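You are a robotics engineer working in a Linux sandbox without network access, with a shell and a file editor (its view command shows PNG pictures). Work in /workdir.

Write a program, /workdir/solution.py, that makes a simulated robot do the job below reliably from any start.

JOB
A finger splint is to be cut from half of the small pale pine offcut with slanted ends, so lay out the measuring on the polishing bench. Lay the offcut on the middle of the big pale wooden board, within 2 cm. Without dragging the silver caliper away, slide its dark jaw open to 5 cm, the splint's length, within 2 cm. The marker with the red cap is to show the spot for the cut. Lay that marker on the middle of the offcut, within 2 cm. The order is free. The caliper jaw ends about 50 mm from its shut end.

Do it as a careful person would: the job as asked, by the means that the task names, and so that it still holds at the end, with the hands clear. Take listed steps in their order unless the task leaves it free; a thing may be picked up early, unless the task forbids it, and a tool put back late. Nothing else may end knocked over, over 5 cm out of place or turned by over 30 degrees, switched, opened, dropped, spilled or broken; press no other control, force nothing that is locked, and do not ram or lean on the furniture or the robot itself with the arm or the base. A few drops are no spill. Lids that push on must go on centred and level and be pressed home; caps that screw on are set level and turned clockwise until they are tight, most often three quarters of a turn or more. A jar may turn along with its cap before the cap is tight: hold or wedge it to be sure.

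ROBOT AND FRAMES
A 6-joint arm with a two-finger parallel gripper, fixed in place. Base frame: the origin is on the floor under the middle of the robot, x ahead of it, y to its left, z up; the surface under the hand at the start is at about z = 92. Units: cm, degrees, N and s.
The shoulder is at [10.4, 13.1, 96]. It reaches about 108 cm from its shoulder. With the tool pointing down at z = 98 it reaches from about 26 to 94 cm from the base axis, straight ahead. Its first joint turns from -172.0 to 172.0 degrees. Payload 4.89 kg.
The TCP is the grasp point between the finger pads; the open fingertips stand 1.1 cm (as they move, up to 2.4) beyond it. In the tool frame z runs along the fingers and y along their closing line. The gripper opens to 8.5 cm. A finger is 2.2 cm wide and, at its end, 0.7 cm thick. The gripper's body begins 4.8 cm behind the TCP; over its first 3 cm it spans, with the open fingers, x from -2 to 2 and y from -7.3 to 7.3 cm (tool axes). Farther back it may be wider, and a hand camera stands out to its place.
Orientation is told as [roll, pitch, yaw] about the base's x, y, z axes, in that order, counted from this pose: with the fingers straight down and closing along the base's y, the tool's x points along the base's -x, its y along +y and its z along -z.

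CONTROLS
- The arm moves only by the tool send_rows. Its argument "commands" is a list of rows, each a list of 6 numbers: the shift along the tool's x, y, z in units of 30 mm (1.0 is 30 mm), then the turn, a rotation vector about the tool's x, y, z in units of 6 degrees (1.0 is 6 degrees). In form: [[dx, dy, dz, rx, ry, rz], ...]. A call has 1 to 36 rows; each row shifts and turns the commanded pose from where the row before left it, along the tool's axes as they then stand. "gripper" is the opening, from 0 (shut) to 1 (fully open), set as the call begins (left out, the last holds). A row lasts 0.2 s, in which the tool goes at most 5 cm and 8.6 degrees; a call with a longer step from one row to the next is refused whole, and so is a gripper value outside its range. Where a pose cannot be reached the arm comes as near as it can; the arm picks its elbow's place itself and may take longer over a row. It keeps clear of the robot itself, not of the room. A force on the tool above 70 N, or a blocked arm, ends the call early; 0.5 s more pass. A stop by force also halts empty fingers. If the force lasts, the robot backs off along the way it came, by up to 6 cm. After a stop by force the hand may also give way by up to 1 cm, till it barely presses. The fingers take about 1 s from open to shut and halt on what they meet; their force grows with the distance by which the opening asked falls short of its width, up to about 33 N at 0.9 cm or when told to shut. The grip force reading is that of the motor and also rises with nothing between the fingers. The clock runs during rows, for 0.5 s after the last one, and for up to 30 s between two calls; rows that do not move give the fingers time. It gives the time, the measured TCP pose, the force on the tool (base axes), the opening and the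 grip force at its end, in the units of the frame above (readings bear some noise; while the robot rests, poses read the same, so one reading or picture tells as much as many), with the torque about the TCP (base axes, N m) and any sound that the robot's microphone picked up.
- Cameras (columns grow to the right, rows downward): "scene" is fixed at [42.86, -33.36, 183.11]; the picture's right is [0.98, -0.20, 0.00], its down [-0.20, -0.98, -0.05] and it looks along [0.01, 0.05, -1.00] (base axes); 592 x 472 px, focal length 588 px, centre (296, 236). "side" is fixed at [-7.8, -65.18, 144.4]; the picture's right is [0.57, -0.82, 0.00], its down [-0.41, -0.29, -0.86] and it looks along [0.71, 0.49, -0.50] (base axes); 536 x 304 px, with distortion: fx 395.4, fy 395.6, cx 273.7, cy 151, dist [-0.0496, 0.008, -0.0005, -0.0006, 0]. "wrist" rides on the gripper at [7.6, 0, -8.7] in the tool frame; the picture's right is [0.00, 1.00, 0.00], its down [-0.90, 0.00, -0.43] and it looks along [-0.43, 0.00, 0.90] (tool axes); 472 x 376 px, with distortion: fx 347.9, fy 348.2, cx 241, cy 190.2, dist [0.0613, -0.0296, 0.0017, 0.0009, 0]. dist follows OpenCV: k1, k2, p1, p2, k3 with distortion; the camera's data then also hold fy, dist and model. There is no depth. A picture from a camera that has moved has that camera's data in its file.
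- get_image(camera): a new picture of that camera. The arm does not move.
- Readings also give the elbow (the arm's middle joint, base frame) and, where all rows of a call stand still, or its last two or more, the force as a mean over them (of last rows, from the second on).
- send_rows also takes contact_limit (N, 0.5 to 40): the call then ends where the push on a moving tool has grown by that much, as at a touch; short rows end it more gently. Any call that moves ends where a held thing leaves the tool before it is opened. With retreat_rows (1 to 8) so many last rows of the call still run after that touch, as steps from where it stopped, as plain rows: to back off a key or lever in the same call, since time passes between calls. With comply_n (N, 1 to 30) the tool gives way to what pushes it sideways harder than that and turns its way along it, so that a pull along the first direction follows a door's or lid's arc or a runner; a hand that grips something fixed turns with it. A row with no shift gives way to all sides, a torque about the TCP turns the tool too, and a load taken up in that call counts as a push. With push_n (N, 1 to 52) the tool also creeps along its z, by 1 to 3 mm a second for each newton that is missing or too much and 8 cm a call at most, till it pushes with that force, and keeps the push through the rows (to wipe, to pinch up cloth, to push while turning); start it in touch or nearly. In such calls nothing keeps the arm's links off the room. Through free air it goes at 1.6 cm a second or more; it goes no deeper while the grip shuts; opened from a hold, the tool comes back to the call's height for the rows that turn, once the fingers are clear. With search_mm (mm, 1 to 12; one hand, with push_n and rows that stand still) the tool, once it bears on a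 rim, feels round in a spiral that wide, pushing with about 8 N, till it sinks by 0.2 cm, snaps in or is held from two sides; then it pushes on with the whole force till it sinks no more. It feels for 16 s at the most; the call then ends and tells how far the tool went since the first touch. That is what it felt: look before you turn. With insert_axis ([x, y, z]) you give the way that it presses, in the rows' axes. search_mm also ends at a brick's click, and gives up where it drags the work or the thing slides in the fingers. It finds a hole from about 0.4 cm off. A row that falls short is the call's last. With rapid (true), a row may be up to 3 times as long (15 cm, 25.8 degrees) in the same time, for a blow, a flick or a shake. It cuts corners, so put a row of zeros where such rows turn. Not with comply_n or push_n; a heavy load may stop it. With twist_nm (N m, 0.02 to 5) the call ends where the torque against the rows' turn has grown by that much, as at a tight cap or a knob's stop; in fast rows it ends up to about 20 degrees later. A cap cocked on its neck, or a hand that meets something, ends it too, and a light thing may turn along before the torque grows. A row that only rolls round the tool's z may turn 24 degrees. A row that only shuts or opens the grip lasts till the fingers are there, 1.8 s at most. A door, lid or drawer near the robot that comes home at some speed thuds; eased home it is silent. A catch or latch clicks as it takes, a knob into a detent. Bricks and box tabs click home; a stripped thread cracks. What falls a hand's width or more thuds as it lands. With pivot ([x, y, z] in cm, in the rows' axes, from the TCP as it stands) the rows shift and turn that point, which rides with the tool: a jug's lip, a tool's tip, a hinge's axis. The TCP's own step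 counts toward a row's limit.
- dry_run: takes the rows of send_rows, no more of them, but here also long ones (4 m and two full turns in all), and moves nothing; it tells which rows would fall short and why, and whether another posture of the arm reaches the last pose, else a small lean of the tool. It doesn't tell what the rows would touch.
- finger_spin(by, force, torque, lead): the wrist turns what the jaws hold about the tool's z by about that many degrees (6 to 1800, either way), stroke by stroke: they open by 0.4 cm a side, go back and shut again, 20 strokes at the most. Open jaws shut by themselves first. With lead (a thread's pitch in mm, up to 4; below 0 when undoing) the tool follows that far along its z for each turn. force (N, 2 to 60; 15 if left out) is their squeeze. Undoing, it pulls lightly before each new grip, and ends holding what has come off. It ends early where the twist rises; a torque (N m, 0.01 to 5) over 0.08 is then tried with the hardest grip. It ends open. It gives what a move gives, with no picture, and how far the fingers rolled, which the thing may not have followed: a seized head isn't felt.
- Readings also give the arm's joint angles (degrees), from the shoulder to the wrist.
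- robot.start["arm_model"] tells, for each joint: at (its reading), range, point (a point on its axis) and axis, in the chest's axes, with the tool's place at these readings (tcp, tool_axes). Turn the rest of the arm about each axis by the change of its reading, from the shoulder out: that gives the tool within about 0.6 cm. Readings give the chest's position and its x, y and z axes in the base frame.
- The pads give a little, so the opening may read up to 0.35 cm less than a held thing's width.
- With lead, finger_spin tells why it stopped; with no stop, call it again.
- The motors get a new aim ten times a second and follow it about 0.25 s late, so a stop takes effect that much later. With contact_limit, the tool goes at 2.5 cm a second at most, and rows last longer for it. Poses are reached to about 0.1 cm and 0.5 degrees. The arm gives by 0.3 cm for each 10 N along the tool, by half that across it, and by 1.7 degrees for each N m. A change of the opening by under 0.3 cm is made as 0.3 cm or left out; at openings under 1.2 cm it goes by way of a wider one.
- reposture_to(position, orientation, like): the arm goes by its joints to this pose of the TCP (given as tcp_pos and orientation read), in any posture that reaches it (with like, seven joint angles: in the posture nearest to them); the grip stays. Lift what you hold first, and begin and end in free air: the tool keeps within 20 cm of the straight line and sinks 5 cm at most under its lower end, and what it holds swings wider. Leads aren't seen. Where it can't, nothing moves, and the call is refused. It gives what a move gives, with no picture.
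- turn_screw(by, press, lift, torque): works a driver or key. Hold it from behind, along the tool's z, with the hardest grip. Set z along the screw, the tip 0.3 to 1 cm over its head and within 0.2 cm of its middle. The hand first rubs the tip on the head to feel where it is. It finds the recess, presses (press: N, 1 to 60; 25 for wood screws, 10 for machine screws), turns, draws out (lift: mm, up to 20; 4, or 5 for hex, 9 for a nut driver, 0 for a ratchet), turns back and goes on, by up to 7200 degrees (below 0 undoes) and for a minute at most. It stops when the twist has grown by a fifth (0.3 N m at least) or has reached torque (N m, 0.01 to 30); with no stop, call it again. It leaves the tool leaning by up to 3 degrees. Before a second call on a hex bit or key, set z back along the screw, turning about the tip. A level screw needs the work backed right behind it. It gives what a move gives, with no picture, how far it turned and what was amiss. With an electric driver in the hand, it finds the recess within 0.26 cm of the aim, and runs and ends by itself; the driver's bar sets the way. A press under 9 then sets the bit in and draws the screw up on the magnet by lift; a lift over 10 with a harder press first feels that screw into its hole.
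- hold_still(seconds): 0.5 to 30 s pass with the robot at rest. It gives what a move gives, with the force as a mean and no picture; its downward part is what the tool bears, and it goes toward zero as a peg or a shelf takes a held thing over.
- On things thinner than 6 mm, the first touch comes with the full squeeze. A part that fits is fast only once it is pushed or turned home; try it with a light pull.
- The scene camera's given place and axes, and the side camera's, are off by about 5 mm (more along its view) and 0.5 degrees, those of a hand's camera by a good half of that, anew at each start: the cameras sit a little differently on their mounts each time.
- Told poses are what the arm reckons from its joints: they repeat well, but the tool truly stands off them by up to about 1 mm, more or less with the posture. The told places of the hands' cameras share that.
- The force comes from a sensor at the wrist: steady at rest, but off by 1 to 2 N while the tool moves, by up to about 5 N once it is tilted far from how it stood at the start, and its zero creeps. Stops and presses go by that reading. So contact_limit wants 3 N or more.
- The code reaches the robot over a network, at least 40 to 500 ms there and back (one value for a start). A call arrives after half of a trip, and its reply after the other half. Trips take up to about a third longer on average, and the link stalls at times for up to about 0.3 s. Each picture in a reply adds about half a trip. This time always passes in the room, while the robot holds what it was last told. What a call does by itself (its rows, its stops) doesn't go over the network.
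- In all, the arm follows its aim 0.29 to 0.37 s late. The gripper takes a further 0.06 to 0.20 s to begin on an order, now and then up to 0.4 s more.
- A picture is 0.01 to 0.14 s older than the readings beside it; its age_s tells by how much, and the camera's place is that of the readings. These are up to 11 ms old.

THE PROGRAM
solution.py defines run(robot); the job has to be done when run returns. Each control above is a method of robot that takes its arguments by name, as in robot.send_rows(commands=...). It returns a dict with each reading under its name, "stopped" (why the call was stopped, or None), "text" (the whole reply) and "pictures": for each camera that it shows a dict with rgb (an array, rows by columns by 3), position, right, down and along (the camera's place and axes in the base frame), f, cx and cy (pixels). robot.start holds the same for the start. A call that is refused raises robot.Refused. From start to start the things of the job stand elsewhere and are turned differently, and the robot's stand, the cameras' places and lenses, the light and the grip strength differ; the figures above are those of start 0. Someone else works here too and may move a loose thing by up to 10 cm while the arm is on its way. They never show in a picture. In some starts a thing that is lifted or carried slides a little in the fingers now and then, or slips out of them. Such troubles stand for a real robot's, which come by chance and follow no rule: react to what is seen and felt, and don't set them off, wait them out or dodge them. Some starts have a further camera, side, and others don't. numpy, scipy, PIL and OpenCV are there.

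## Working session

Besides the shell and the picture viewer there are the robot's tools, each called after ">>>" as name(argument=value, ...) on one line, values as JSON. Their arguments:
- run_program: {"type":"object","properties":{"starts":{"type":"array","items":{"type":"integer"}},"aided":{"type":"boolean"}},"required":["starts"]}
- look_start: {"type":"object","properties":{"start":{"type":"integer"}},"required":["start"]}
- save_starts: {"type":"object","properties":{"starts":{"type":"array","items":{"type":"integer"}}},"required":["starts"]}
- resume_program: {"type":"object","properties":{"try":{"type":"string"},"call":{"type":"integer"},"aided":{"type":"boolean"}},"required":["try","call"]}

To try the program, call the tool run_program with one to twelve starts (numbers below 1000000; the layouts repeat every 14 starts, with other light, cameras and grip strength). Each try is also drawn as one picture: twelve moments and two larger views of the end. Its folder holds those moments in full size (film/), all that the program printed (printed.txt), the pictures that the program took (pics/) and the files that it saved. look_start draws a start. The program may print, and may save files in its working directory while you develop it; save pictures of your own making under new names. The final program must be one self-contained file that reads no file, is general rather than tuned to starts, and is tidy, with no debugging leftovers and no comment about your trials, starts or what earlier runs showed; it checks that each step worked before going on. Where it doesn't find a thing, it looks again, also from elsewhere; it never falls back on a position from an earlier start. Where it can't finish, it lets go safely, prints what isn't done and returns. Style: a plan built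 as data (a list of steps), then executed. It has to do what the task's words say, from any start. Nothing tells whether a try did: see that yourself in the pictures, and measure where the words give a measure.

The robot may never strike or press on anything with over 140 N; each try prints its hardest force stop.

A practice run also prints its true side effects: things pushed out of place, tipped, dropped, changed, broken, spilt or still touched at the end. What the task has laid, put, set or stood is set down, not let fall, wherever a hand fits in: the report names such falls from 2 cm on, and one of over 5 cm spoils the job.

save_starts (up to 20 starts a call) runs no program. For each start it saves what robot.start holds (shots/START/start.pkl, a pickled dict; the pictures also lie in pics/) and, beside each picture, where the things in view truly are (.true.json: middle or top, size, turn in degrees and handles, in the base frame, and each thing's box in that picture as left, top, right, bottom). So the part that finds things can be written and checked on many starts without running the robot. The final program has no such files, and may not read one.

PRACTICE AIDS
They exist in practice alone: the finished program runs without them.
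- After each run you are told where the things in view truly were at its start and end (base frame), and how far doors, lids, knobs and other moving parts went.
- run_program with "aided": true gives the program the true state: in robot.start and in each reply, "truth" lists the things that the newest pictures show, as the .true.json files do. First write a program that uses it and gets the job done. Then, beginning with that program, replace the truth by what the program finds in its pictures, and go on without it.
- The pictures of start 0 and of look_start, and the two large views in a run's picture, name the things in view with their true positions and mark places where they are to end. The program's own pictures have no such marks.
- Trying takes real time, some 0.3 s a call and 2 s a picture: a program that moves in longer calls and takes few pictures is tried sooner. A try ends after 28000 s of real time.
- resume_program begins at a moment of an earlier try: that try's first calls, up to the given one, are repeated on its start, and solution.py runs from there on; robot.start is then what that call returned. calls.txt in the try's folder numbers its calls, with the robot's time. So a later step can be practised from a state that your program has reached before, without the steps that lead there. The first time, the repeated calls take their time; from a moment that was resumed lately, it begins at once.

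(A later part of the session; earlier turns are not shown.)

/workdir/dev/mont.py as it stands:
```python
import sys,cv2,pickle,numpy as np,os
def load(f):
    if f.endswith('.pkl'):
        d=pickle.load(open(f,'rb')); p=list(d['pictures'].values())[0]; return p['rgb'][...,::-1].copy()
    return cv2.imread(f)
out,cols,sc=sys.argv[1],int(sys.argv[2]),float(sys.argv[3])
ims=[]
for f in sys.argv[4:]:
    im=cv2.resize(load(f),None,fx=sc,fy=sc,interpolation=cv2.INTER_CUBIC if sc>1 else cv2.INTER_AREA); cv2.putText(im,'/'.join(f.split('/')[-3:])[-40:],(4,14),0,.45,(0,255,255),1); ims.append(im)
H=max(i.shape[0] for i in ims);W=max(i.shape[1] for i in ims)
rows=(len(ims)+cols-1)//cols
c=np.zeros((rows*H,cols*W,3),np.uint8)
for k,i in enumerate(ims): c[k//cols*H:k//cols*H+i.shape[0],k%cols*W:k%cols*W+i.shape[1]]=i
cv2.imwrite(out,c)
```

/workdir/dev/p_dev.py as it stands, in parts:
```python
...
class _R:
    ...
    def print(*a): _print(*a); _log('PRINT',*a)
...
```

>>> run_program(starts=[5100,5101,5102,5103,5104,5105,5106,5107,5108,5109,5110,5111])

```text
start 5100: the program ran to its end; ended at 106 s after 66 calls; force stops 0; side effects: none; picture: runs/032_start5100/film.png
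truly, at the start (base frame, cm): split pine offcut middle [49.0, -25.8, 92.9], turned -90.0 degrees; bare maple board middle [55.0, -37.0, 92.9], turned 180.0 degrees; caliper jaw middle [57.7, -57.1, 93.0], slid to -0.0 (shut 0.0, open 13.0); marker middle [50.3, -51.3, 92.8], turned 177.0 degrees; slide caliper middle [51.0, -58.7, 92.2], turned 180.0 degrees; felt bob middle [48.8, -17.7, 93.1], turned 75.0 degrees; felt bob middle [46.9, -69.0, 93.1], turned -94.0 degrees
truly, at the end (base frame, cm): split pine offcut middle [54.9, -36.9, 94.7], turned -90.0 degrees; bare maple board middle [55.0, -37.0, 92.9], turned 180.0 degrees; caliper jaw middle [52.8, -57.1, 93.0], slid to 4.93 (shut 0.0, open 13.0); marker middle [54.8, -36.9, 96.4], turned 179.0 degrees; slide caliper middle [51.0, -58.7, 92.2], turned -180.0 degrees; sanding drum middle [59.6, -65.5, 92.7], turned 2.0 degrees; felt bob middle [46.9, -69.0, 93.1], turned -94.0 degrees; hex nut middle [47.7, -72.8, 92.4], turned 59.0 degrees; marker middle [66.6, -46.8, 92.8], turned -168.0 degrees; grinding point middle [70.9, -59.5, 92.4], turned 161.0 degrees; polishing compound bar middle [70.2, -63.9, 93.3], turned -179.0 degrees; rag middle [62.7, -73.1, 93.3], its own corners [[69.6, -77.3, 93.4], [62.6, -77.2, 92.1], [59.8, -79.7, 92.1], [53.6, -67.9, 92.1]], 47% lying open; sanding drum middle [74.1, -56.4, 92.7], turned 152.0 degrees; grinding point middle [75.6, -61.7, 92.4], turned 113.0 degrees; ball bearing middle [46.2, -81.5, 92.5], turned 7.0 degrees; polishing compound bar middle [84.0, -62.0, 119.9], turned -100.0 degrees
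truly, parts that move: caliper jaw slides from 0 (shut) to 130 (open) mm: -0 at the start, -0 to 49.4 on the way, 49.3 at the end
The measuring is laid out.

start 5101: the program ran to its end; ended at 105 s after 66 calls; force stops 0; side effects: none; picture: runs/032_start5101/film.png
truly, at the start (base frame, cm): split pine offcut middle [49.0, -15.8, 92.9], turned -90.0 degrees; bare maple board middle [55.0, -27.0, 92.9], turned 180.0 degrees; caliper jaw middle [57.7, -47.1, 93.0], slid to -0.0 (shut 0.0, open 13.0); marker middle [48.3, -38.5, 92.8], turned 177.0 degrees; polishing compound bar middle [67.0, -15.0, 95.9], turned 175.0 degrees; hex nut middle [65.4, -3.5, 92.4], turned 106.0 degrees; hand file middle [65.5, -7.7, 93.0], turned -168.0 degrees; polishing compound bar middle [67.0, -15.0, 93.3], turned -175.0 degrees; marker middle [70.1, -10.4, 92.8], turned -167.0 degrees; pin punch middle [63.0, 1.1, 92.4], turned -153.0 degrees; sanding drum middle [61.0, 3.8, 92.7], turned -94.0 degrees; felt bob middle [75.2, -12.7, 93.1], turned -79.0 degrees; grinding point middle [67.9, 5.3, 92.4], turned 144.0 degrees; felt bob middle [48.8, -7.7, 93.1], turned 75.0 degrees; wood block middle [51.0, -1.0, 92.6], turned 180.0 degrees; brass plate middle [78.0, 2.0, 92.2], turned -170.0 degrees
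truly, at the end (base frame, cm): split pine offcut middle [55.1, -26.9, 94.7], turned -90.0 degrees; bare maple board middle [55.0, -27.0, 92.9], turned -180.0 degrees; caliper jaw middle [52.7, -47.1, 93.0], slid to 5.06 (shut 0.0, open 13.0); marker middle [55.1, -27.1, 96.4], turned 179.0 degrees; slide caliper middle [51.1, -48.7, 92.2], turned 180.0 degrees; sanding drum middle [59.6, -55.5, 92.7], turned 2.0 degrees; felt bob middle [46.9, -59.0, 93.1], turned -94.0 degrees; hex nut middle [47.7, -62.8, 92.4], turned 59.0 degrees; marker middle [66.6, -36.8, 92.8], turned -168.0 degrees; grinding point middle [70.9, -49.5, 92.4], turned 161.0 degrees; polishing compound bar middle [70.2, -53.9, 93.3], turned -179.0 degrees; rag middle [62.7, -63.1, 93.3], its own corners [[69.6, -67.3, 93.4], [62.6, -67.2, 92.1], [59.8, -69.7, 92.1], [53.6, -57.9, 92.1]], 47% lying open; sanding drum middle [74.1, -46.4, 92.7], turned 152.0 degrees; grinding point middle [75.6, -51.7, 92.4], turned 113.0 degrees; ball bearing middle [46.2, -71.5, 92.5], turned 7.0 degrees; polishing compound bar middle [84.0, -52.0, 119.9], turned -100.0 degrees
truly, parts that move: caliper jaw slides from 0 (shut) to 130 (open) mm: -0 at the start, -0 to 50.6 on the way, 50.6 at the end
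The measuring is laid out.

start 5102: the program ran to its end; ended at 117 s after 66 calls; force stops 0; side effects: none; picture: runs/032_start5102/film.png
truly, at the start (base frame, cm): split pine offcut middle [49.0, -20.8, 92.9], turned -90.0 degrees; bare maple board middle [55.0, -32.0, 92.9], turned 180.0 degrees; caliper jaw middle [57.7, -52.1, 93.0], slid to -0.0 (shut 0.0, open 13.0); marker middle [48.2, -44.9, 92.8], turned 177.0 degrees; polishing compound bar middle [67.0, -20.0, 95.9], turned 175.0 degrees; felt bob middle [48.8, -12.8, 93.1], turned 75.0 degrees; wood block middle [51.0, -6.0, 92.6], turned 180.0 degrees; polishing compound bar middle [67.0, -20.0, 93.3], turned -175.0 degrees; hex nut middle [65.4, -8.5, 92.4], turned 106.0 degrees; rotary tool cord middle [60.2, 14.4, 118.5]; sanding drum middle [61.0, -1.2, 92.7], turned -94.0 degrees; marker middle [70.1, -15.5, 92.8], turned -167.0 degrees; pin punch middle [63.0, -3.9, 92.4], turned -153.0 degrees; hand file middle [65.5, -12.8, 93.0], turned -168.0 degrees; sanding drum middle [46.8, 1.0, 92.7], turned 148.0 degrees; felt bob middle [75.2, -17.7, 93.1], turned -79.0 degrees
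truly, at the end (base frame, cm): split pine offcut middle [55.0, -32.1, 94.7], turned -91.0 degrees; bare maple board middle [55.0, -32.0, 92.9], turned 180.0 degrees; caliper jaw middle [52.7, -52.1, 93.0], slid to 4.97 (shut 0.0, open 13.0); marker middle [55.2, -32.0, 96.4], turned -180.0 degrees; slide caliper middle [51.0, -53.7, 92.2], turned -180.0 degrees; sanding drum middle [59.6, -60.5, 92.7], turned 2.0 degrees; felt bob middle [46.9, -64.0, 93.1], turned -94.0 degrees; marker middle [66.6, -41.8, 92.8], turned -168.0 degrees; hex nut middle [47.6, -67.9, 92.4], turned 59.0 degrees; grinding point middle [70.9, -54.5, 92.4], turned 161.0 degrees; polishing compound bar middle [70.2, -59.0, 93.3], turned -179.0 degrees; rag middle [62.7, -68.2, 93.3], its own corners [[69.5, -72.4, 93.4], [62.6, -72.2, 92.1], [59.7, -74.7, 92.1], [53.6, -63.0, 92.1]], 47% lying open; sanding drum middle [74.0, -51.5, 92.7], turned 152.0 degrees; grinding point middle [75.6, -56.7, 92.4], turned 113.0 degrees; ball bearing middle [46.1, -76.5, 92.5], turned 7.0 degrees; polishing compound bar middle [84.0, -57.0, 119.9], turned -100.0 degrees
truly, parts that move: caliper jaw slides from 0 (shut) to 130 (open) mm: -0 at the start, -0 to 49.7 on the way, 49.7 at the end
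The measuring is laid out.

start 5103: the program ran to its end; ended at 112 s after 66 calls; force stops 0; side effects: none; picture: runs/032_start5103/film.png
truly, at the start (base frame, cm): split pine offcut middle [49.0, -20.8, 92.9], turned -90.0 degrees; bare maple board middle [55.0, -32.0, 92.9], turned 180.0 degrees; caliper jaw middle [57.7, -52.1, 93.0], slid to -0.0 (shut 0.0, open 13.0); marker middle [49.9, -45.0, 92.8], turned 177.0 degrees; slide caliper middle [51.0, -53.7, 92.2], turned 180.0 degrees; marker middle [66.6, -41.8, 92.8], turned -168.0 degrees; felt bob middle [48.8, -12.7, 93.1], turned 75.0 degrees; felt bob middle [46.9, -64.0, 93.1], turned -94.0 degrees; polishing compound bar middle [67.0, -20.0, 95.9], turned 175.0 degrees; sanding drum middle [59.6, -60.5, 92.7], turned 2.0 degrees; hex nut middle [47.7, -67.8, 92.4], turned 59.0 degrees; polishing compound bar middle [67.0, -20.0, 93.3], turned -175.0 degrees; wood block middle [51.0, -6.0, 92.6], turned 180.0 degrees; grinding point middle [70.9, -54.5, 92.4], turned 161.0 degrees; sanding drum middle [74.1, -51.4, 92.7], turned 152.0 degrees; polishing compound bar middle [70.2, -58.9, 93.3], turned -179.0 degrees
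truly, at the end (base frame, cm): split pine offcut middle [55.0, -31.9, 94.7], turned -90.0 degrees; bare maple board middle [55.0, -32.0, 92.9], turned -180.0 degrees; caliper jaw middle [52.8, -52.1, 93.0], slid to 4.89 (shut 0.0, open 13.0); marker middle [55.2, -31.8, 96.4], turned 180.0 degrees; slide caliper middle [51.0, -53.8, 92.2], turned -180.0 degrees; sanding drum middle [59.6, -60.5, 92.7], turned 2.0 degrees; felt bob middle [46.9, -64.0, 93.1], turned -94.0 degrees; marker middle [66.6, -41.8, 92.8], turned -168.0 degrees; hex nut middle [47.7, -67.8, 92.4], turned 59.0 degrees; grinding point middle [70.9, -54.5, 92.4], turned 161.0 degrees; polishing compound bar middle [70.2, -58.9, 93.3], turned -179.0 degrees; rag middle [62.7, -68.1, 93.3], its own corners [[69.6, -72.3, 93.4], [62.6, -72.2, 92.1], [59.8, -74.7, 92.1], [53.6, -62.9, 92.1]], 47% lying open; sanding drum middle [74.1, -51.4, 92.7], turned 152.0 degrees; grinding point middle [75.6, -56.7, 92.4], turned 113.0 degrees; ball bearing middle [46.2, -76.5, 92.5], turned 7.0 degrees; polishing compound bar middle [84.0, -57.0, 119.9], turned -100.0 degrees
truly, parts that move: caliper jaw slides from 0 (shut) to 130 (open) mm: -0 at the start, -0 to 48.9 on the way, 48.9 at the end
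The measuring is laid out.

start 5104: the program ran to its end; ended at 111 s after 66 calls; force stops 0; side effects: none; picture: runs/032_start5104/film.png
truly, at the start (base frame, cm): split pine offcut middle [49.0, -25.8, 92.9], turned -90.0 degrees; bare maple board middle [55.0, -37.0, 92.9], turned 180.0 degrees; caliper jaw middle [57.7, -57.1, 93.0], slid to -0.0 (shut 0.0, open 13.0); marker middle [50.9, -49.1, 92.8], turned 177.0 degrees; slide caliper middle [51.0, -58.7, 92.2], turned 180.0 degrees; felt bob middle [48.8, -17.7, 93.1], turned 75.0 degrees; felt bob middle [46.9, -69.0, 93.1], turned -94.0 degrees
truly, at the end (base frame, cm): split pine offcut middle [55.2, -36.9, 94.7], turned -90.0 degrees; bare maple board middle [55.0, -37.0, 92.9], turned 180.0 degrees; caliper jaw middle [52.9, -57.1, 93.0], slid to 5.0 (shut 0.0, open 13.0); marker middle [55.1, -36.9, 96.4], turned -179.0 degrees; slide caliper middle [51.3, -58.7, 92.2], turned -180.0 degrees; sanding drum middle [59.6, -65.5, 92.7], turned 2.0 degrees; felt bob middle [46.9, -69.0, 93.1], turned -94.0 degrees; marker middle [66.6, -46.8, 92.8], turned -168.0 degrees; hex nut middle [47.7, -72.8, 92.4], turned 59.0 degrees; grinding point middle [70.9, -59.5, 92.4], turned 161.0 degrees; polishing compound bar middle [70.2, -63.9, 93.3], turned -179.0 degrees; rag middle [62.7, -73.1, 93.3], its own corners [[69.6, -77.3, 93.4], [62.6, -77.2, 92.1], [59.8, -79.7, 92.1], [53.6, -67.9, 92.1]], 47% lying open; sanding drum middle [74.1, -56.4, 92.7], turned 152.0 degrees; grinding point middle [75.6, -61.7, 92.4], turned 113.0 degrees; ball bearing middle [46.2, -81.5, 92.5], turned 7.0 degrees; screwdriver middle [79.2, -42.3, 93.6], turned 179.0 degrees
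truly, parts that move: caliper jaw slides from 0 (shut) to 130 (open) mm: -0 at the start, -0 to 50 on the way, 50 at the end
The measuring is laid out.

start 5105: the program ran to its end; ended at 108 s after 66 calls; force stops 0; side effects: none; picture: runs/032_start5105/film.png
truly, at the start (base frame, cm): split pine offcut middle [49.0, -15.8, 92.9], turned -90.0 degrees; bare maple board middle [55.0, -27.0, 92.9], turned 180.0 degrees; caliper jaw middle [57.7, -47.1, 93.0], slid to -0.0 (shut 0.0, open 13.0); marker middle [48.5, -40.5, 92.8], turned 177.0 degrees; slide caliper middle [51.0, -48.7, 92.2], turned 180.0 degrees; felt bob middle [46.9, -59.0, 93.1], turned -94.0 degrees; hex nut middle [47.6, -62.9, 92.4], turned 59.0 degrees; marker middle [66.6, -36.8, 92.8], turned -168.0 degrees; sanding drum middle [59.6, -55.5, 92.7], turned 2.0 degrees; grinding point middle [70.9, -49.5, 92.4], turned 161.0 degrees; rag middle [62.7, -63.2, 93.3], its own corners [[69.5, -67.4, 93.4], [62.6, -67.2, 92.1], [59.7, -69.7, 92.1], [53.6, -58.0, 92.1]], 47% lying open; polishing compound bar middle [70.2, -54.0, 93.3], turned -179.0 degrees; sanding drum middle [74.0, -46.5, 92.7], turned 152.0 degrees; felt bob middle [48.8, -7.8, 93.1], turned 75.0 degrees; polishing compound bar middle [67.0, -15.0, 95.9], turned 175.0 degrees; ball bearing middle [46.1, -71.5, 92.5], turned 7.0 degrees
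truly, at the end (base frame, cm): split pine offcut middle [55.2, -26.9, 94.7], turned -90.0 degrees; bare maple board middle [55.0, -27.0, 92.9], turned 180.0 degrees; caliper jaw middle [52.7, -47.1, 93.0], slid to 5.0 (shut 0.0, open 13.0); marker middle [55.3, -27.0, 96.4], turned 179.0 degrees; slide caliper middle [51.1, -48.7, 92.2], turned -180.0 degrees; sanding drum middle [59.6, -55.5, 92.7], turned 2.0 degrees; felt bob middle [46.9, -59.0, 93.1], turned -94.0 degrees; marker middle [66.6, -36.8, 92.8], turned -168.0 degrees; hex nut middle [47.6, -62.9, 92.4], turned 59.0 degrees; grinding point middle [70.9, -49.5, 92.4], turned 161.0 degrees; polishing compound bar middle [70.2, -54.0, 93.3], turned -179.0 degrees; rag middle [62.7, -63.2, 93.3], its own corners [[69.5, -67.4, 93.4], [62.6, -67.2, 92.1], [59.7, -69.7, 92.1], [53.6, -58.0, 92.1]], 47% lying open; sanding drum middle [74.0, -46.5, 92.7], turned 152.0 degrees; grinding point middle [75.6, -51.7, 92.4], turned 113.0 degrees; ball bearing middle [46.1, -71.5, 92.5], turned 7.0 degrees; polishing compound bar middle [84.0, -52.0, 119.9], turned -100.0 degrees
truly, parts that move: caliper jaw slides from 0 (shut) to 130 (open) mm: -0 at the start, -0 to 50.1 on the way, 50 at the end
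The measuring is laid out.

start 5106: the program ran to its end; ended at 114 s after 66 calls; force stops 0; side effects: none; picture: runs/032_start5106/film.png
truly, at the start (base frame, cm): split pine offcut middle [49.0, -25.8, 92.9], turned -90.0 degrees; bare maple board middle [55.0, -37.0, 92.9], turned 180.0 degrees; caliper jaw middle [57.7, -57.1, 93.0], slid to -0.0 (shut 0.0, open 13.0); marker middle [50.4, -49.9, 92.8], turned 177.0 degrees; slide caliper middle [51.0, -58.7, 92.2], turned 180.0 degrees; felt bob middle [46.9, -69.0, 93.1], turned -94.0 degrees; hex nut middle [47.7, -72.8, 92.4], turned 59.0 degrees
truly, at the end (base frame, cm): split pine offcut middle [55.0, -37.1, 94.7], turned -91.0 degrees; bare maple board middle [55.0, -37.0, 92.9], turned -180.0 degrees; caliper jaw middle [52.7, -57.1, 93.0], slid to 4.98 (shut 0.0, open 13.0); marker middle [55.0, -37.1, 96.4], turned 179.0 degrees; slide caliper middle [51.0, -58.7, 92.2], turned -180.0 degrees; sanding drum middle [59.6, -65.5, 92.7], turned 2.0 degrees; felt bob middle [46.9, -69.0, 93.1], turned -94.0 degrees; hex nut middle [47.7, -72.8, 92.4], turned 59.0 degrees; marker middle [66.6, -46.8, 92.8], turned -168.0 degrees; grinding point middle [70.9, -59.5, 92.4], turned 161.0 degrees; polishing compound bar middle [70.2, -63.9, 93.3], turned -179.0 degrees; rag middle [62.7, -73.1, 93.3], its own corners [[69.6, -77.3, 93.4], [62.6, -77.2, 92.1], [59.8, -79.7, 92.1], [53.6, -67.9, 92.1]], 47% lying open; sanding drum middle [74.1, -56.4, 92.7], turned 152.0 degrees; grinding point middle [75.6, -61.7, 92.4], turned 113.0 degrees; ball bearing middle [46.2, -81.5, 92.5], turned 7.0 degrees; polishing compound bar middle [84.0, -62.0, 119.9], turned -100.0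 degrees
truly, parts that move: caliper jaw slides from 0 (shut) to 130 (open) mm: -0 at the start, -0 to 49.8 on the way, 49.8 at the end
The measuring is laid out.

start 5107: the program ran to its end; ended at 3 s after 1 calls; force stops 0; side effects: none; picture: runs/032_start5107/film.png
truly, at the start (base frame, cm): split pine offcut middle [44.0, -15.8, 92.9], turned -90.0 degrees; bare maple board middle [50.0, -27.0, 92.9], turned 180.0 degrees; caliper jaw middle [52.7, -47.1, 93.0], slid to -0.0 (shut 0.0, open 13.0); marker middle [46.3, -39.6, 92.8], turned 177.0 degrees; felt bob middle [41.9, -59.0, 93.1], turned -94.0 degrees; hex nut middle [42.6, -62.9, 92.4], turned 59.0 degrees; slide caliper middle [46.0, -48.7, 92.2], turned 180.0 degrees; ball bearing middle [41.1, -71.5, 92.5], turned 7.0 degrees; sanding drum middle [54.6, -55.5, 92.7], turned 2.0 degrees; rag middle [57.7, -63.2, 93.3], its own corners [[64.5, -67.4, 93.4], [57.6, -67.2, 92.1], [54.7, -69.7, 92.1], [48.6, -57.9, 92.1]], 47% lying open; marker middle [61.6, -36.8, 92.8], turned -168.0 degrees
truly, at the end (base frame, cm): split pine offcut middle [44.0, -15.8, 92.9], turned -90.0 degrees; bare maple board middle [50.0, -27.0, 92.9], turned 180.0 degrees; caliper jaw middle [52.7, -47.1, 93.0], slid to -0.0 (shut 0.0, open 13.0); marker middle [46.3, -39.6, 92.8], turned 177.0 degrees; felt bob middle [41.9, -59.0, 93.1], turned -94.0 degrees; hex nut middle [42.6, -62.9, 92.4], turned 59.0 degrees; slide caliper middle [46.0, -48.7, 92.2], turned 180.0 degrees; ball bearing middle [41.1, -71.5, 92.5], turned 7.0 degrees; sanding drum middle [54.6, -55.5, 92.7], turned 2.0 degrees; rag middle [57.7, -63.2, 93.3], its own corners [[64.5, -67.4, 93.4], [57.6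, -67.2, 92.1], [54.7, -69.7, 92.1], [48.6, -57.9, 92.1]], 47% lying open; marker middle [61.6, -36.8, 92.8], turned -168.0 degrees
truly, parts that move: caliper jaw slides from 0 (shut) to 130 (open) mm: -0 at the start, -0 to -0 on the way, -0 at the end
The robot refused a move: it found no way there; nothing moved
Not done: check the wrist camera's mounting.
Not done: lay the offcut on the middle of the board.
Not done: lay the marker on the middle of the offcut.
Not done: slide the caliper's jaw open to 5 cm.

start 5108: the program ran to its end; ended at 118 s after 66 calls; force stops 0; side effects: none; picture: runs/032_start5108/film.png
truly, at the start (base frame, cm): split pine offcut middle [49.0, -15.8, 92.9], turned -90.0 degrees; bare maple board middle [55.0, -27.0, 92.9], turned 180.0 degrees; caliper jaw middle [57.7, -47.1, 93.0], slid to -0.0 (shut 0.0, open 13.0); marker middle [48.9, -39.5, 92.8], turned 177.0 degrees; slide caliper middle [51.0, -48.7, 92.2], turned 180.0 degrees; marker middle [66.6, -36.8, 92.8], turned -168.0 degrees; polishing compound bar middle [67.0, -15.0, 95.9], turned 175.0 degrees; felt bob middle [46.9, -59.0, 93.1], turned -94.0 degrees; sanding drum middle [59.6, -55.5, 92.7], turned 2.0 degrees; felt bob middle [48.8, -7.8, 93.1], turned 75.0 degrees; polishing compound bar middle [67.0, -15.0, 93.3], turned -175.0 degrees; hex nut middle [47.6, -62.9, 92.4], turned 59.0 degrees; grinding point middle [70.9, -49.5, 92.4], turned 161.0 degrees; sanding drum middle [74.0, -46.5, 92.7], turned 152.0 degrees; polishing compound bar middle [70.2, -54.0, 93.3], turned -179.0 degrees; wood block middle [51.0, -1.0, 92.6], turned 180.0 degrees
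truly, at the end (base frame, cm): split pine offcut middle [54.8, -27.0, 94.7], turned -90.0 degrees; bare maple board middle [55.0, -27.0, 92.9], turned 180.0 degrees; caliper jaw middle [52.5, -47.2, 93.0], slid to 5.12 (shut 0.0, open 13.0); marker middle [55.0, -27.1, 96.4], turned 180.0 degrees; slide caliper middle [51.0, -48.8, 92.2], turned -180.0 degrees; sanding drum middle [59.6, -55.5, 92.7], turned 2.0 degrees; felt bob middle [46.9, -59.0, 93.1], turned -94.0 degrees; hex nut middle [47.6, -62.9, 92.4], turned 59.0 degrees; marker middle [66.6, -36.8, 92.8], turned -168.0 degrees; grinding point middle [70.9, -49.5, 92.4], turned 161.0 degrees; polishing compound bar middle [70.2, -54.0, 93.3], turned -179.0 degrees; rag middle [62.7, -63.2, 93.3], its own corners [[69.5, -67.4, 93.4], [62.6, -67.2, 92.1], [59.7, -69.7, 92.1], [53.6, -58.0, 92.1]], 47% lying open; sanding drum middle [74.0, -46.5, 92.7], turned 152.0 degrees; grinding point middle [75.6, -51.7, 92.4], turned 113.0 degrees; ball bearing middle [46.1, -71.5, 92.5], turned 7.0 degrees; polishing compound bar middle [67.0, -15.0, 95.9], turned 175.0 degrees
truly, parts that move: caliper jaw slides from 0 (shut) to 130 (open) mm: -0 at the start, -0 to 51.5 on the way, 51.2 at the end
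The measuring is laid out.

start 5109: the program ran to its end; ended at 108 s after 66 calls; force stops 0; side effects: none; picture: runs/032_start5109/film.png
truly, at the start (base frame, cm): split pine offcut middle [49.0, -20.8, 92.9], turned -90.0 degrees; bare maple board middle [55.0, -32.0, 92.9], turned 180.0 degrees; caliper jaw middle [57.7, -52.1, 93.0], slid to -0.0 (shut 0.0, open 13.0); marker middle [49.1, -43.4, 92.8], turned 177.0 degrees; felt bob middle [48.8, -12.8, 93.1], turned 75.0 degrees; polishing compound bar middle [67.0, -20.0, 95.9], turned 175.0 degrees; wood block middle [51.0, -6.0, 92.6], turned 180.0 degrees; polishing compound bar middle [67.0, -20.0, 93.3], turned -175.0 degrees; hex nut middle [65.4, -8.5, 92.4], turned 106.0 degrees; rotary tool cord middle [60.2, 14.4, 118.5]; sanding drum middle [61.0, -1.2, 92.7], turned -94.0 degrees; marker middle [70.1, -15.5, 92.8], turned -167.0 degrees; pin punch middle [63.0, -3.9, 92.4], turned -153.0 degrees; hand file middle [65.5, -12.8, 93.0], turned -168.0 degrees; sanding drum middle [46.8, 1.0, 92.7], turned 148.0 degrees; felt bob middle [75.2, -17.7, 93.1], turned -79.0 degrees
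truly, at the end (base frame, cm): split pine offcut middle [55.1, -31.9, 94.7], turned -91.0 degrees; bare maple board middle [55.0, -32.0, 92.9], turned 180.0 degrees; caliper jaw middle [52.7, -52.1, 93.0], slid to 4.96 (shut 0.0, open 13.0); marker middle [55.2, -32.2, 96.4], turned 178.0 degrees; slide caliper middle [51.0, -53.7, 92.2], turned -180.0 degrees; sanding drum middle [59.6, -60.5, 92.7], turned 2.0 degrees; felt bob middle [46.9, -64.0, 93.1], turned -94.0 degrees; hex nut middle [47.6, -67.9, 92.4], turned 59.0 degrees; marker middle [66.6, -41.8, 92.8], turned -168.0 degrees; grinding point middle [70.9, -54.5, 92.4], turned 161.0 degrees; polishing compound bar middle [70.2, -59.0, 93.3], turned -179.0 degrees; rag middle [62.7, -68.2, 93.3], its own corners [[69.5, -72.4, 93.4], [62.6, -72.2, 92.1], [59.7, -74.7, 92.1], [53.6, -63.0, 92.1]], 47% lying open; sanding drum middle [74.0, -51.5, 92.7], turned 152.0 degrees; ball bearing middle [46.1, -76.5, 92.5], turned 7.0 degrees; polishing compound bar middle [84.0, -57.0, 119.9], turned -100.0 degrees; polishing compound bar middle [67.0, -20.0, 95.9], turned 175.0 degrees
truly, parts that move: caliper jaw slides from 0 (shut) to 130 (open) mm: -0 at the start, -0 to 49.6 on the way, 49.6 at the end
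The measuring is laid out.

start 5110: the program ran to its end; ended at 127 s after 78 calls; force stops 0; side effects: none; picture: runs/032_start5110/film.png
truly, at the start (base frame, cm): split pine offcut middle [49.0, -20.8, 92.9], turned -90.0 degrees; bare maple board middle [55.0, -32.0, 92.9], turned 180.0 degrees; caliper jaw middle [57.7, -52.1, 93.0], slid to -0.0 (shut 0.0, open 13.0); marker middle [49.2, -44.7, 92.8], turned 177.0 degrees; rotary tool cord middle [60.2, 14.5, 118.5]; wood block middle [51.0, -6.0, 92.6], turned 180.0 degrees; sanding drum middle [61.0, -1.2, 92.7], turned -94.0 degrees; felt bob middle [48.8, -12.7, 93.1], turned 75.0 degrees; pin punch middle [63.0, -3.9, 92.4], turned -153.0 degrees; hex nut middle [65.4, -8.5, 92.4], turned 106.0 degrees; polishing compound bar middle [67.0, -20.0, 95.9], turned 175.0 degrees; grinding point middle [67.9, 0.3, 92.4], turned 144.0 degrees; sanding drum middle [46.8, 1.0, 92.7], turned 148.0 degrees; rotary tool switch middle [57.1, 14.0, 97.6], slid to 0.0 (shut 0.0, open 1.4); hand file middle [65.5, -12.7, 93.0], turned -168.0 degrees; marker middle [70.1, -15.4, 92.8], turned -167.0 degrees
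truly, at the end (base frame, cm): split pine offcut middle [55.0, -31.9, 94.7], turned -90.0 degrees; bare maple board middle [55.0, -32.0, 92.9], turned -180.0 degrees; caliper jaw middle [52.6, -52.1, 93.0], slid to 5.06 (shut 0.0, open 13.0); marker middle [55.0, -32.1, 96.4], turned 179.0 degrees; slide caliper middle [51.0, -53.7, 92.2], turned -180.0 degrees; sanding drum middle [59.6, -60.5, 92.7], turned 2.0 degrees; felt bob middle [46.9, -64.0, 93.1], turned -94.0 degrees; hex nut middle [47.7, -67.8, 92.4], turned 59.0 degrees; marker middle [66.6, -41.8, 92.8], turned -168.0 degrees; grinding point middle [70.9, -54.5, 92.4], turned 161.0 degrees; polishing compound bar middle [70.2, -58.9, 93.3], turned -179.0 degrees; rag middle [62.7, -68.1, 93.3], its own corners [[69.6, -72.3, 93.4], [62.6, -72.2, 92.1], [59.8, -74.7, 92.1], [53.6, -62.9, 92.1]], 47% lying open; sanding drum middle [74.1, -51.4, 92.7], turned 152.0 degrees; grinding point middle [75.6, -56.7, 92.4], turned 113.0 degrees; ball bearing middle [46.2, -76.5, 92.5], turned 7.0 degrees; polishing compound bar middle [84.0, -57.0, 119.9], turned -100.0 degrees
truly, parts that move: caliper jaw slides from 0 (shut) to 130 (open) mm: -0 at the start, -0 to 50.6 on the way, 50.6 at the end; rotary tool switch slides from 0 (shut) to 14 (open) mm: 0 at the start, 0 to 0 on the way, 0 at the end
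To lay the marker on the middle of the offcut: the marker is not between the fingers.
The measuring is laid out.

start 5111: the program ran to its end; ended at 138 s after 78 calls; force stops 0; side effects: none; picture: runs/032_start5111/film.png
truly, at the start (base frame, cm): split pine offcut middle [49.0, -25.8, 92.9], turned -90.0 degrees; bare maple board middle [55.0, -37.0, 92.9], turned 180.0 degrees; caliper jaw middle [57.7, -57.1, 93.0], slid to -0.0 (shut 0.0, open 13.0); marker middle [52.4, -51.1, 92.8], turned 177.0 degrees
truly, at the end (base frame, cm): split pine offcut middle [54.9, -36.9, 94.7], turned -96.0 degrees; bare maple board middle [55.0, -37.0, 92.9], turned 180.0 degrees; caliper jaw middle [52.6, -57.1, 93.0], slid to 5.04 (shut 0.0, open 13.0); marker middle [54.9, -36.9, 96.4], turned 175.0 degrees; slide caliper middle [51.0, -58.7, 92.2], turned 180.0 degrees; sanding drum middle [59.6, -65.5, 92.7], turned 2.0 degrees; felt bob middle [46.9, -69.0, 93.1], turned -94.0 degrees; hex nut middle [47.6, -72.9, 92.4], turned 59.0 degrees; marker middle [66.6, -46.8, 92.8], turned -168.0 degrees; grinding point middle [70.9, -59.5, 92.4], turned 161.0 degrees; polishing compound bar middle [70.2, -64.0, 93.3], turned -179.0 degrees; rag middle [62.7, -73.2, 93.3], its own corners [[69.5, -77.4, 93.4], [62.6, -77.2, 92.1], [59.7, -79.7, 92.1], [53.6, -68.0, 92.1]], 47% lying open; sanding drum middle [74.0, -56.5, 92.7], turned 152.0 degrees; grinding point middle [75.6, -61.7, 92.4], turned 113.0 degrees; ball bearing middle [46.1, -81.5, 92.5], turned 7.0 degrees; polishing compound bar middle [84.0, -62.0, 119.9], turned -100.0 degrees
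truly, parts that move: caliper jaw slides from 0 (shut) to 130 (open) mm: -0 at the start, -0 to 50.4 on the way, 50.4 at the end
To lay the offcut on the middle of the board: the offcut is not between the fingers.
The measuring is laid out.
```

>>> save_starts(starts=[5107])

```text
shots/5107: start.pkl, pics/000_scene.true.json, pics/000_wrist.true.json, pics/000_side.true.json
```

```bash
cd /workdir && python3 -c "
import pickle
s=pickle.load(open('shots/5107/start.pkl','rb'))
for k,v in s.items():
    if k not in('pictures','text','truth'): print(k,v)
for k,p in s['pictures'].items(): print(k,p['position'],p['along'])
s=pickle.load(open('shots/11/start.pkl','rb'))
for k,p in s['pictures'].items(): print(k,p['position'],p['along'])
"; cd dev; python3 mont.py /tmp/b.png 2 1 ../shots/{5107,11}/pics/000_{scene,side}.png; cat e3.py | head -70
```

```text
stopped None
time_s 0.0
tcp_pos [22.31, -51.42, 109.52]
orientation [0.0, -0.1, -0.1]
ft_force [0.0, 0.0, 0.0]
moment [0.0, 0.0, 0.0]
width 8.52
grasp_force 0.1
joint angles [122.0, -84.6, 0.0, 54.1, -30.6, 90.1, 122.0]
elbow [27.8, -36.31, 99.98]
chest position [-0.0, 0.01, 95.99]
chest axes [[1.0, -0.0004, 0.0], [0.0004, 1.0, 0.0], [0.0, 0.0, 1.0]]
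arm_model {'at': [121.97, -84.65, 0.0, 54.08, -30.59, 90.07, 122.03], 'range': [[-170.0, 170.0], [-95.0, 112.0], [0.0, 0.0], [2.0, 164.0], [-66.0, 273.0], [-170.0, 170.0], [-175.0, 175.0]], 'point': [[6.0, 0.0, 0.0], [-5.71, -7.31, 0.0], [-5.71, -7.31, 0.0], [27.81, -36.27, 3.97], [38.36, -53.18, 37.72], [27.59, -59.9, 37.72], [22.31, -51.41, 27.72]], 'axis': [[0.0, 0.0, 1.0], [-0.8483, -0.5295, 0.0], [0.0, 0.0, 0.0], [-0.8483, -0.5295, 0.0], [0.8483, 0.5295, 0.0], [0.5295, -0.8483, 0.0004], [0.0012, 0.0002, -1.0]], 'slides': [False, False, False, False, False, False, False], 'tcp': [22.33, -51.41, 13.51], 'tool_axes': [[-1.0, 0.001, -0.0012], [0.001, 1.0, 0.0003], [0.0012, 0.0002, -1.0]]}
scene [ 48.07 -19.19 184.77] [-0.1606 -0.0918 -0.9827]
wrist [ 14.67 -51.52 118.18] [ 4.310e-01 -8.000e-04 -9.024e-01]
side [ 72.3  -71.29 162.75] [-0.4723  0.4959 -0.7288]
scene [ 32.87 -50.85 181.05] [ 0.0935  0.3378 -0.9366]
wrist [ 12.39 -52.43 118.17] [ 4.302e-01  5.000e-04 -9.027e-01]
side [ 91.46   2.34 157.6 ] [-0.6431 -0.3319 -0.6901]
def fk(start,q):
    m=start['arm_model']; p=np.array(m['tcp']); R=np.array(m['tool_axes']).T
    for j in reversed(range(7)):
        T=Rot.from_rotvec(np.array(m['axis'][j])*np.radians(q[j]-m['at'][j])).as_matrix()
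        c=np.array(m['point'][j]); p=c+T@(p-c); R=T@R
    C=np.array(start['chest axes']).T
    return np.array(start['chest position'])+C@p, Rot.from_matrix(C@R@DOWN).as_euler('xyz',degrees=True)



def run(robot):
    a=Arm(robot)
    a.grip(0)
    def tr(b,s,e,t,w=90,r6=0):
        q=[float(v) for v in (b,s,0,e,s+e+t,w,r6)]
        p,o=fk(robot.start,q)
        try:
            r=robot.reposture_to(position=p.tolist(),orientation=o.tolist(),like=q); a.last=r; print('OK',(b,s,e,t,w),r['joint angles'],r['tcp_pos']); return True
        except robot.Refused as err: print('no',(b,s,e,t,w),p.round()); return False
    tr(119,-65,50,0); tr(145,-60,45,0); tr(145,-50,30,30); tr(145,-45,25,60); tr(145,-45,25,90);tr(145,-35,20,90)

    tr(145,-24,15,90); tr(145,-14,15,90); tr(145,-14,35,90)
    for b in (150,145,140,135,130,125,120,115):
        s=-14 if b>=140 else -14-(140-b)*.6
        if not tr(b,s,35,90): continue
        for t in np.arange(s+2,14,2.):
            if not tr(b,t,35,90):
                p,o=fk(robot.start,[b,12,0,35,47+90,90,0])
                print(robot.dry_run(commands=a.rows(p,o,2))['text'])
                break
        else:
            print('through',b); break
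        tr(b,s-3,35,90)
```

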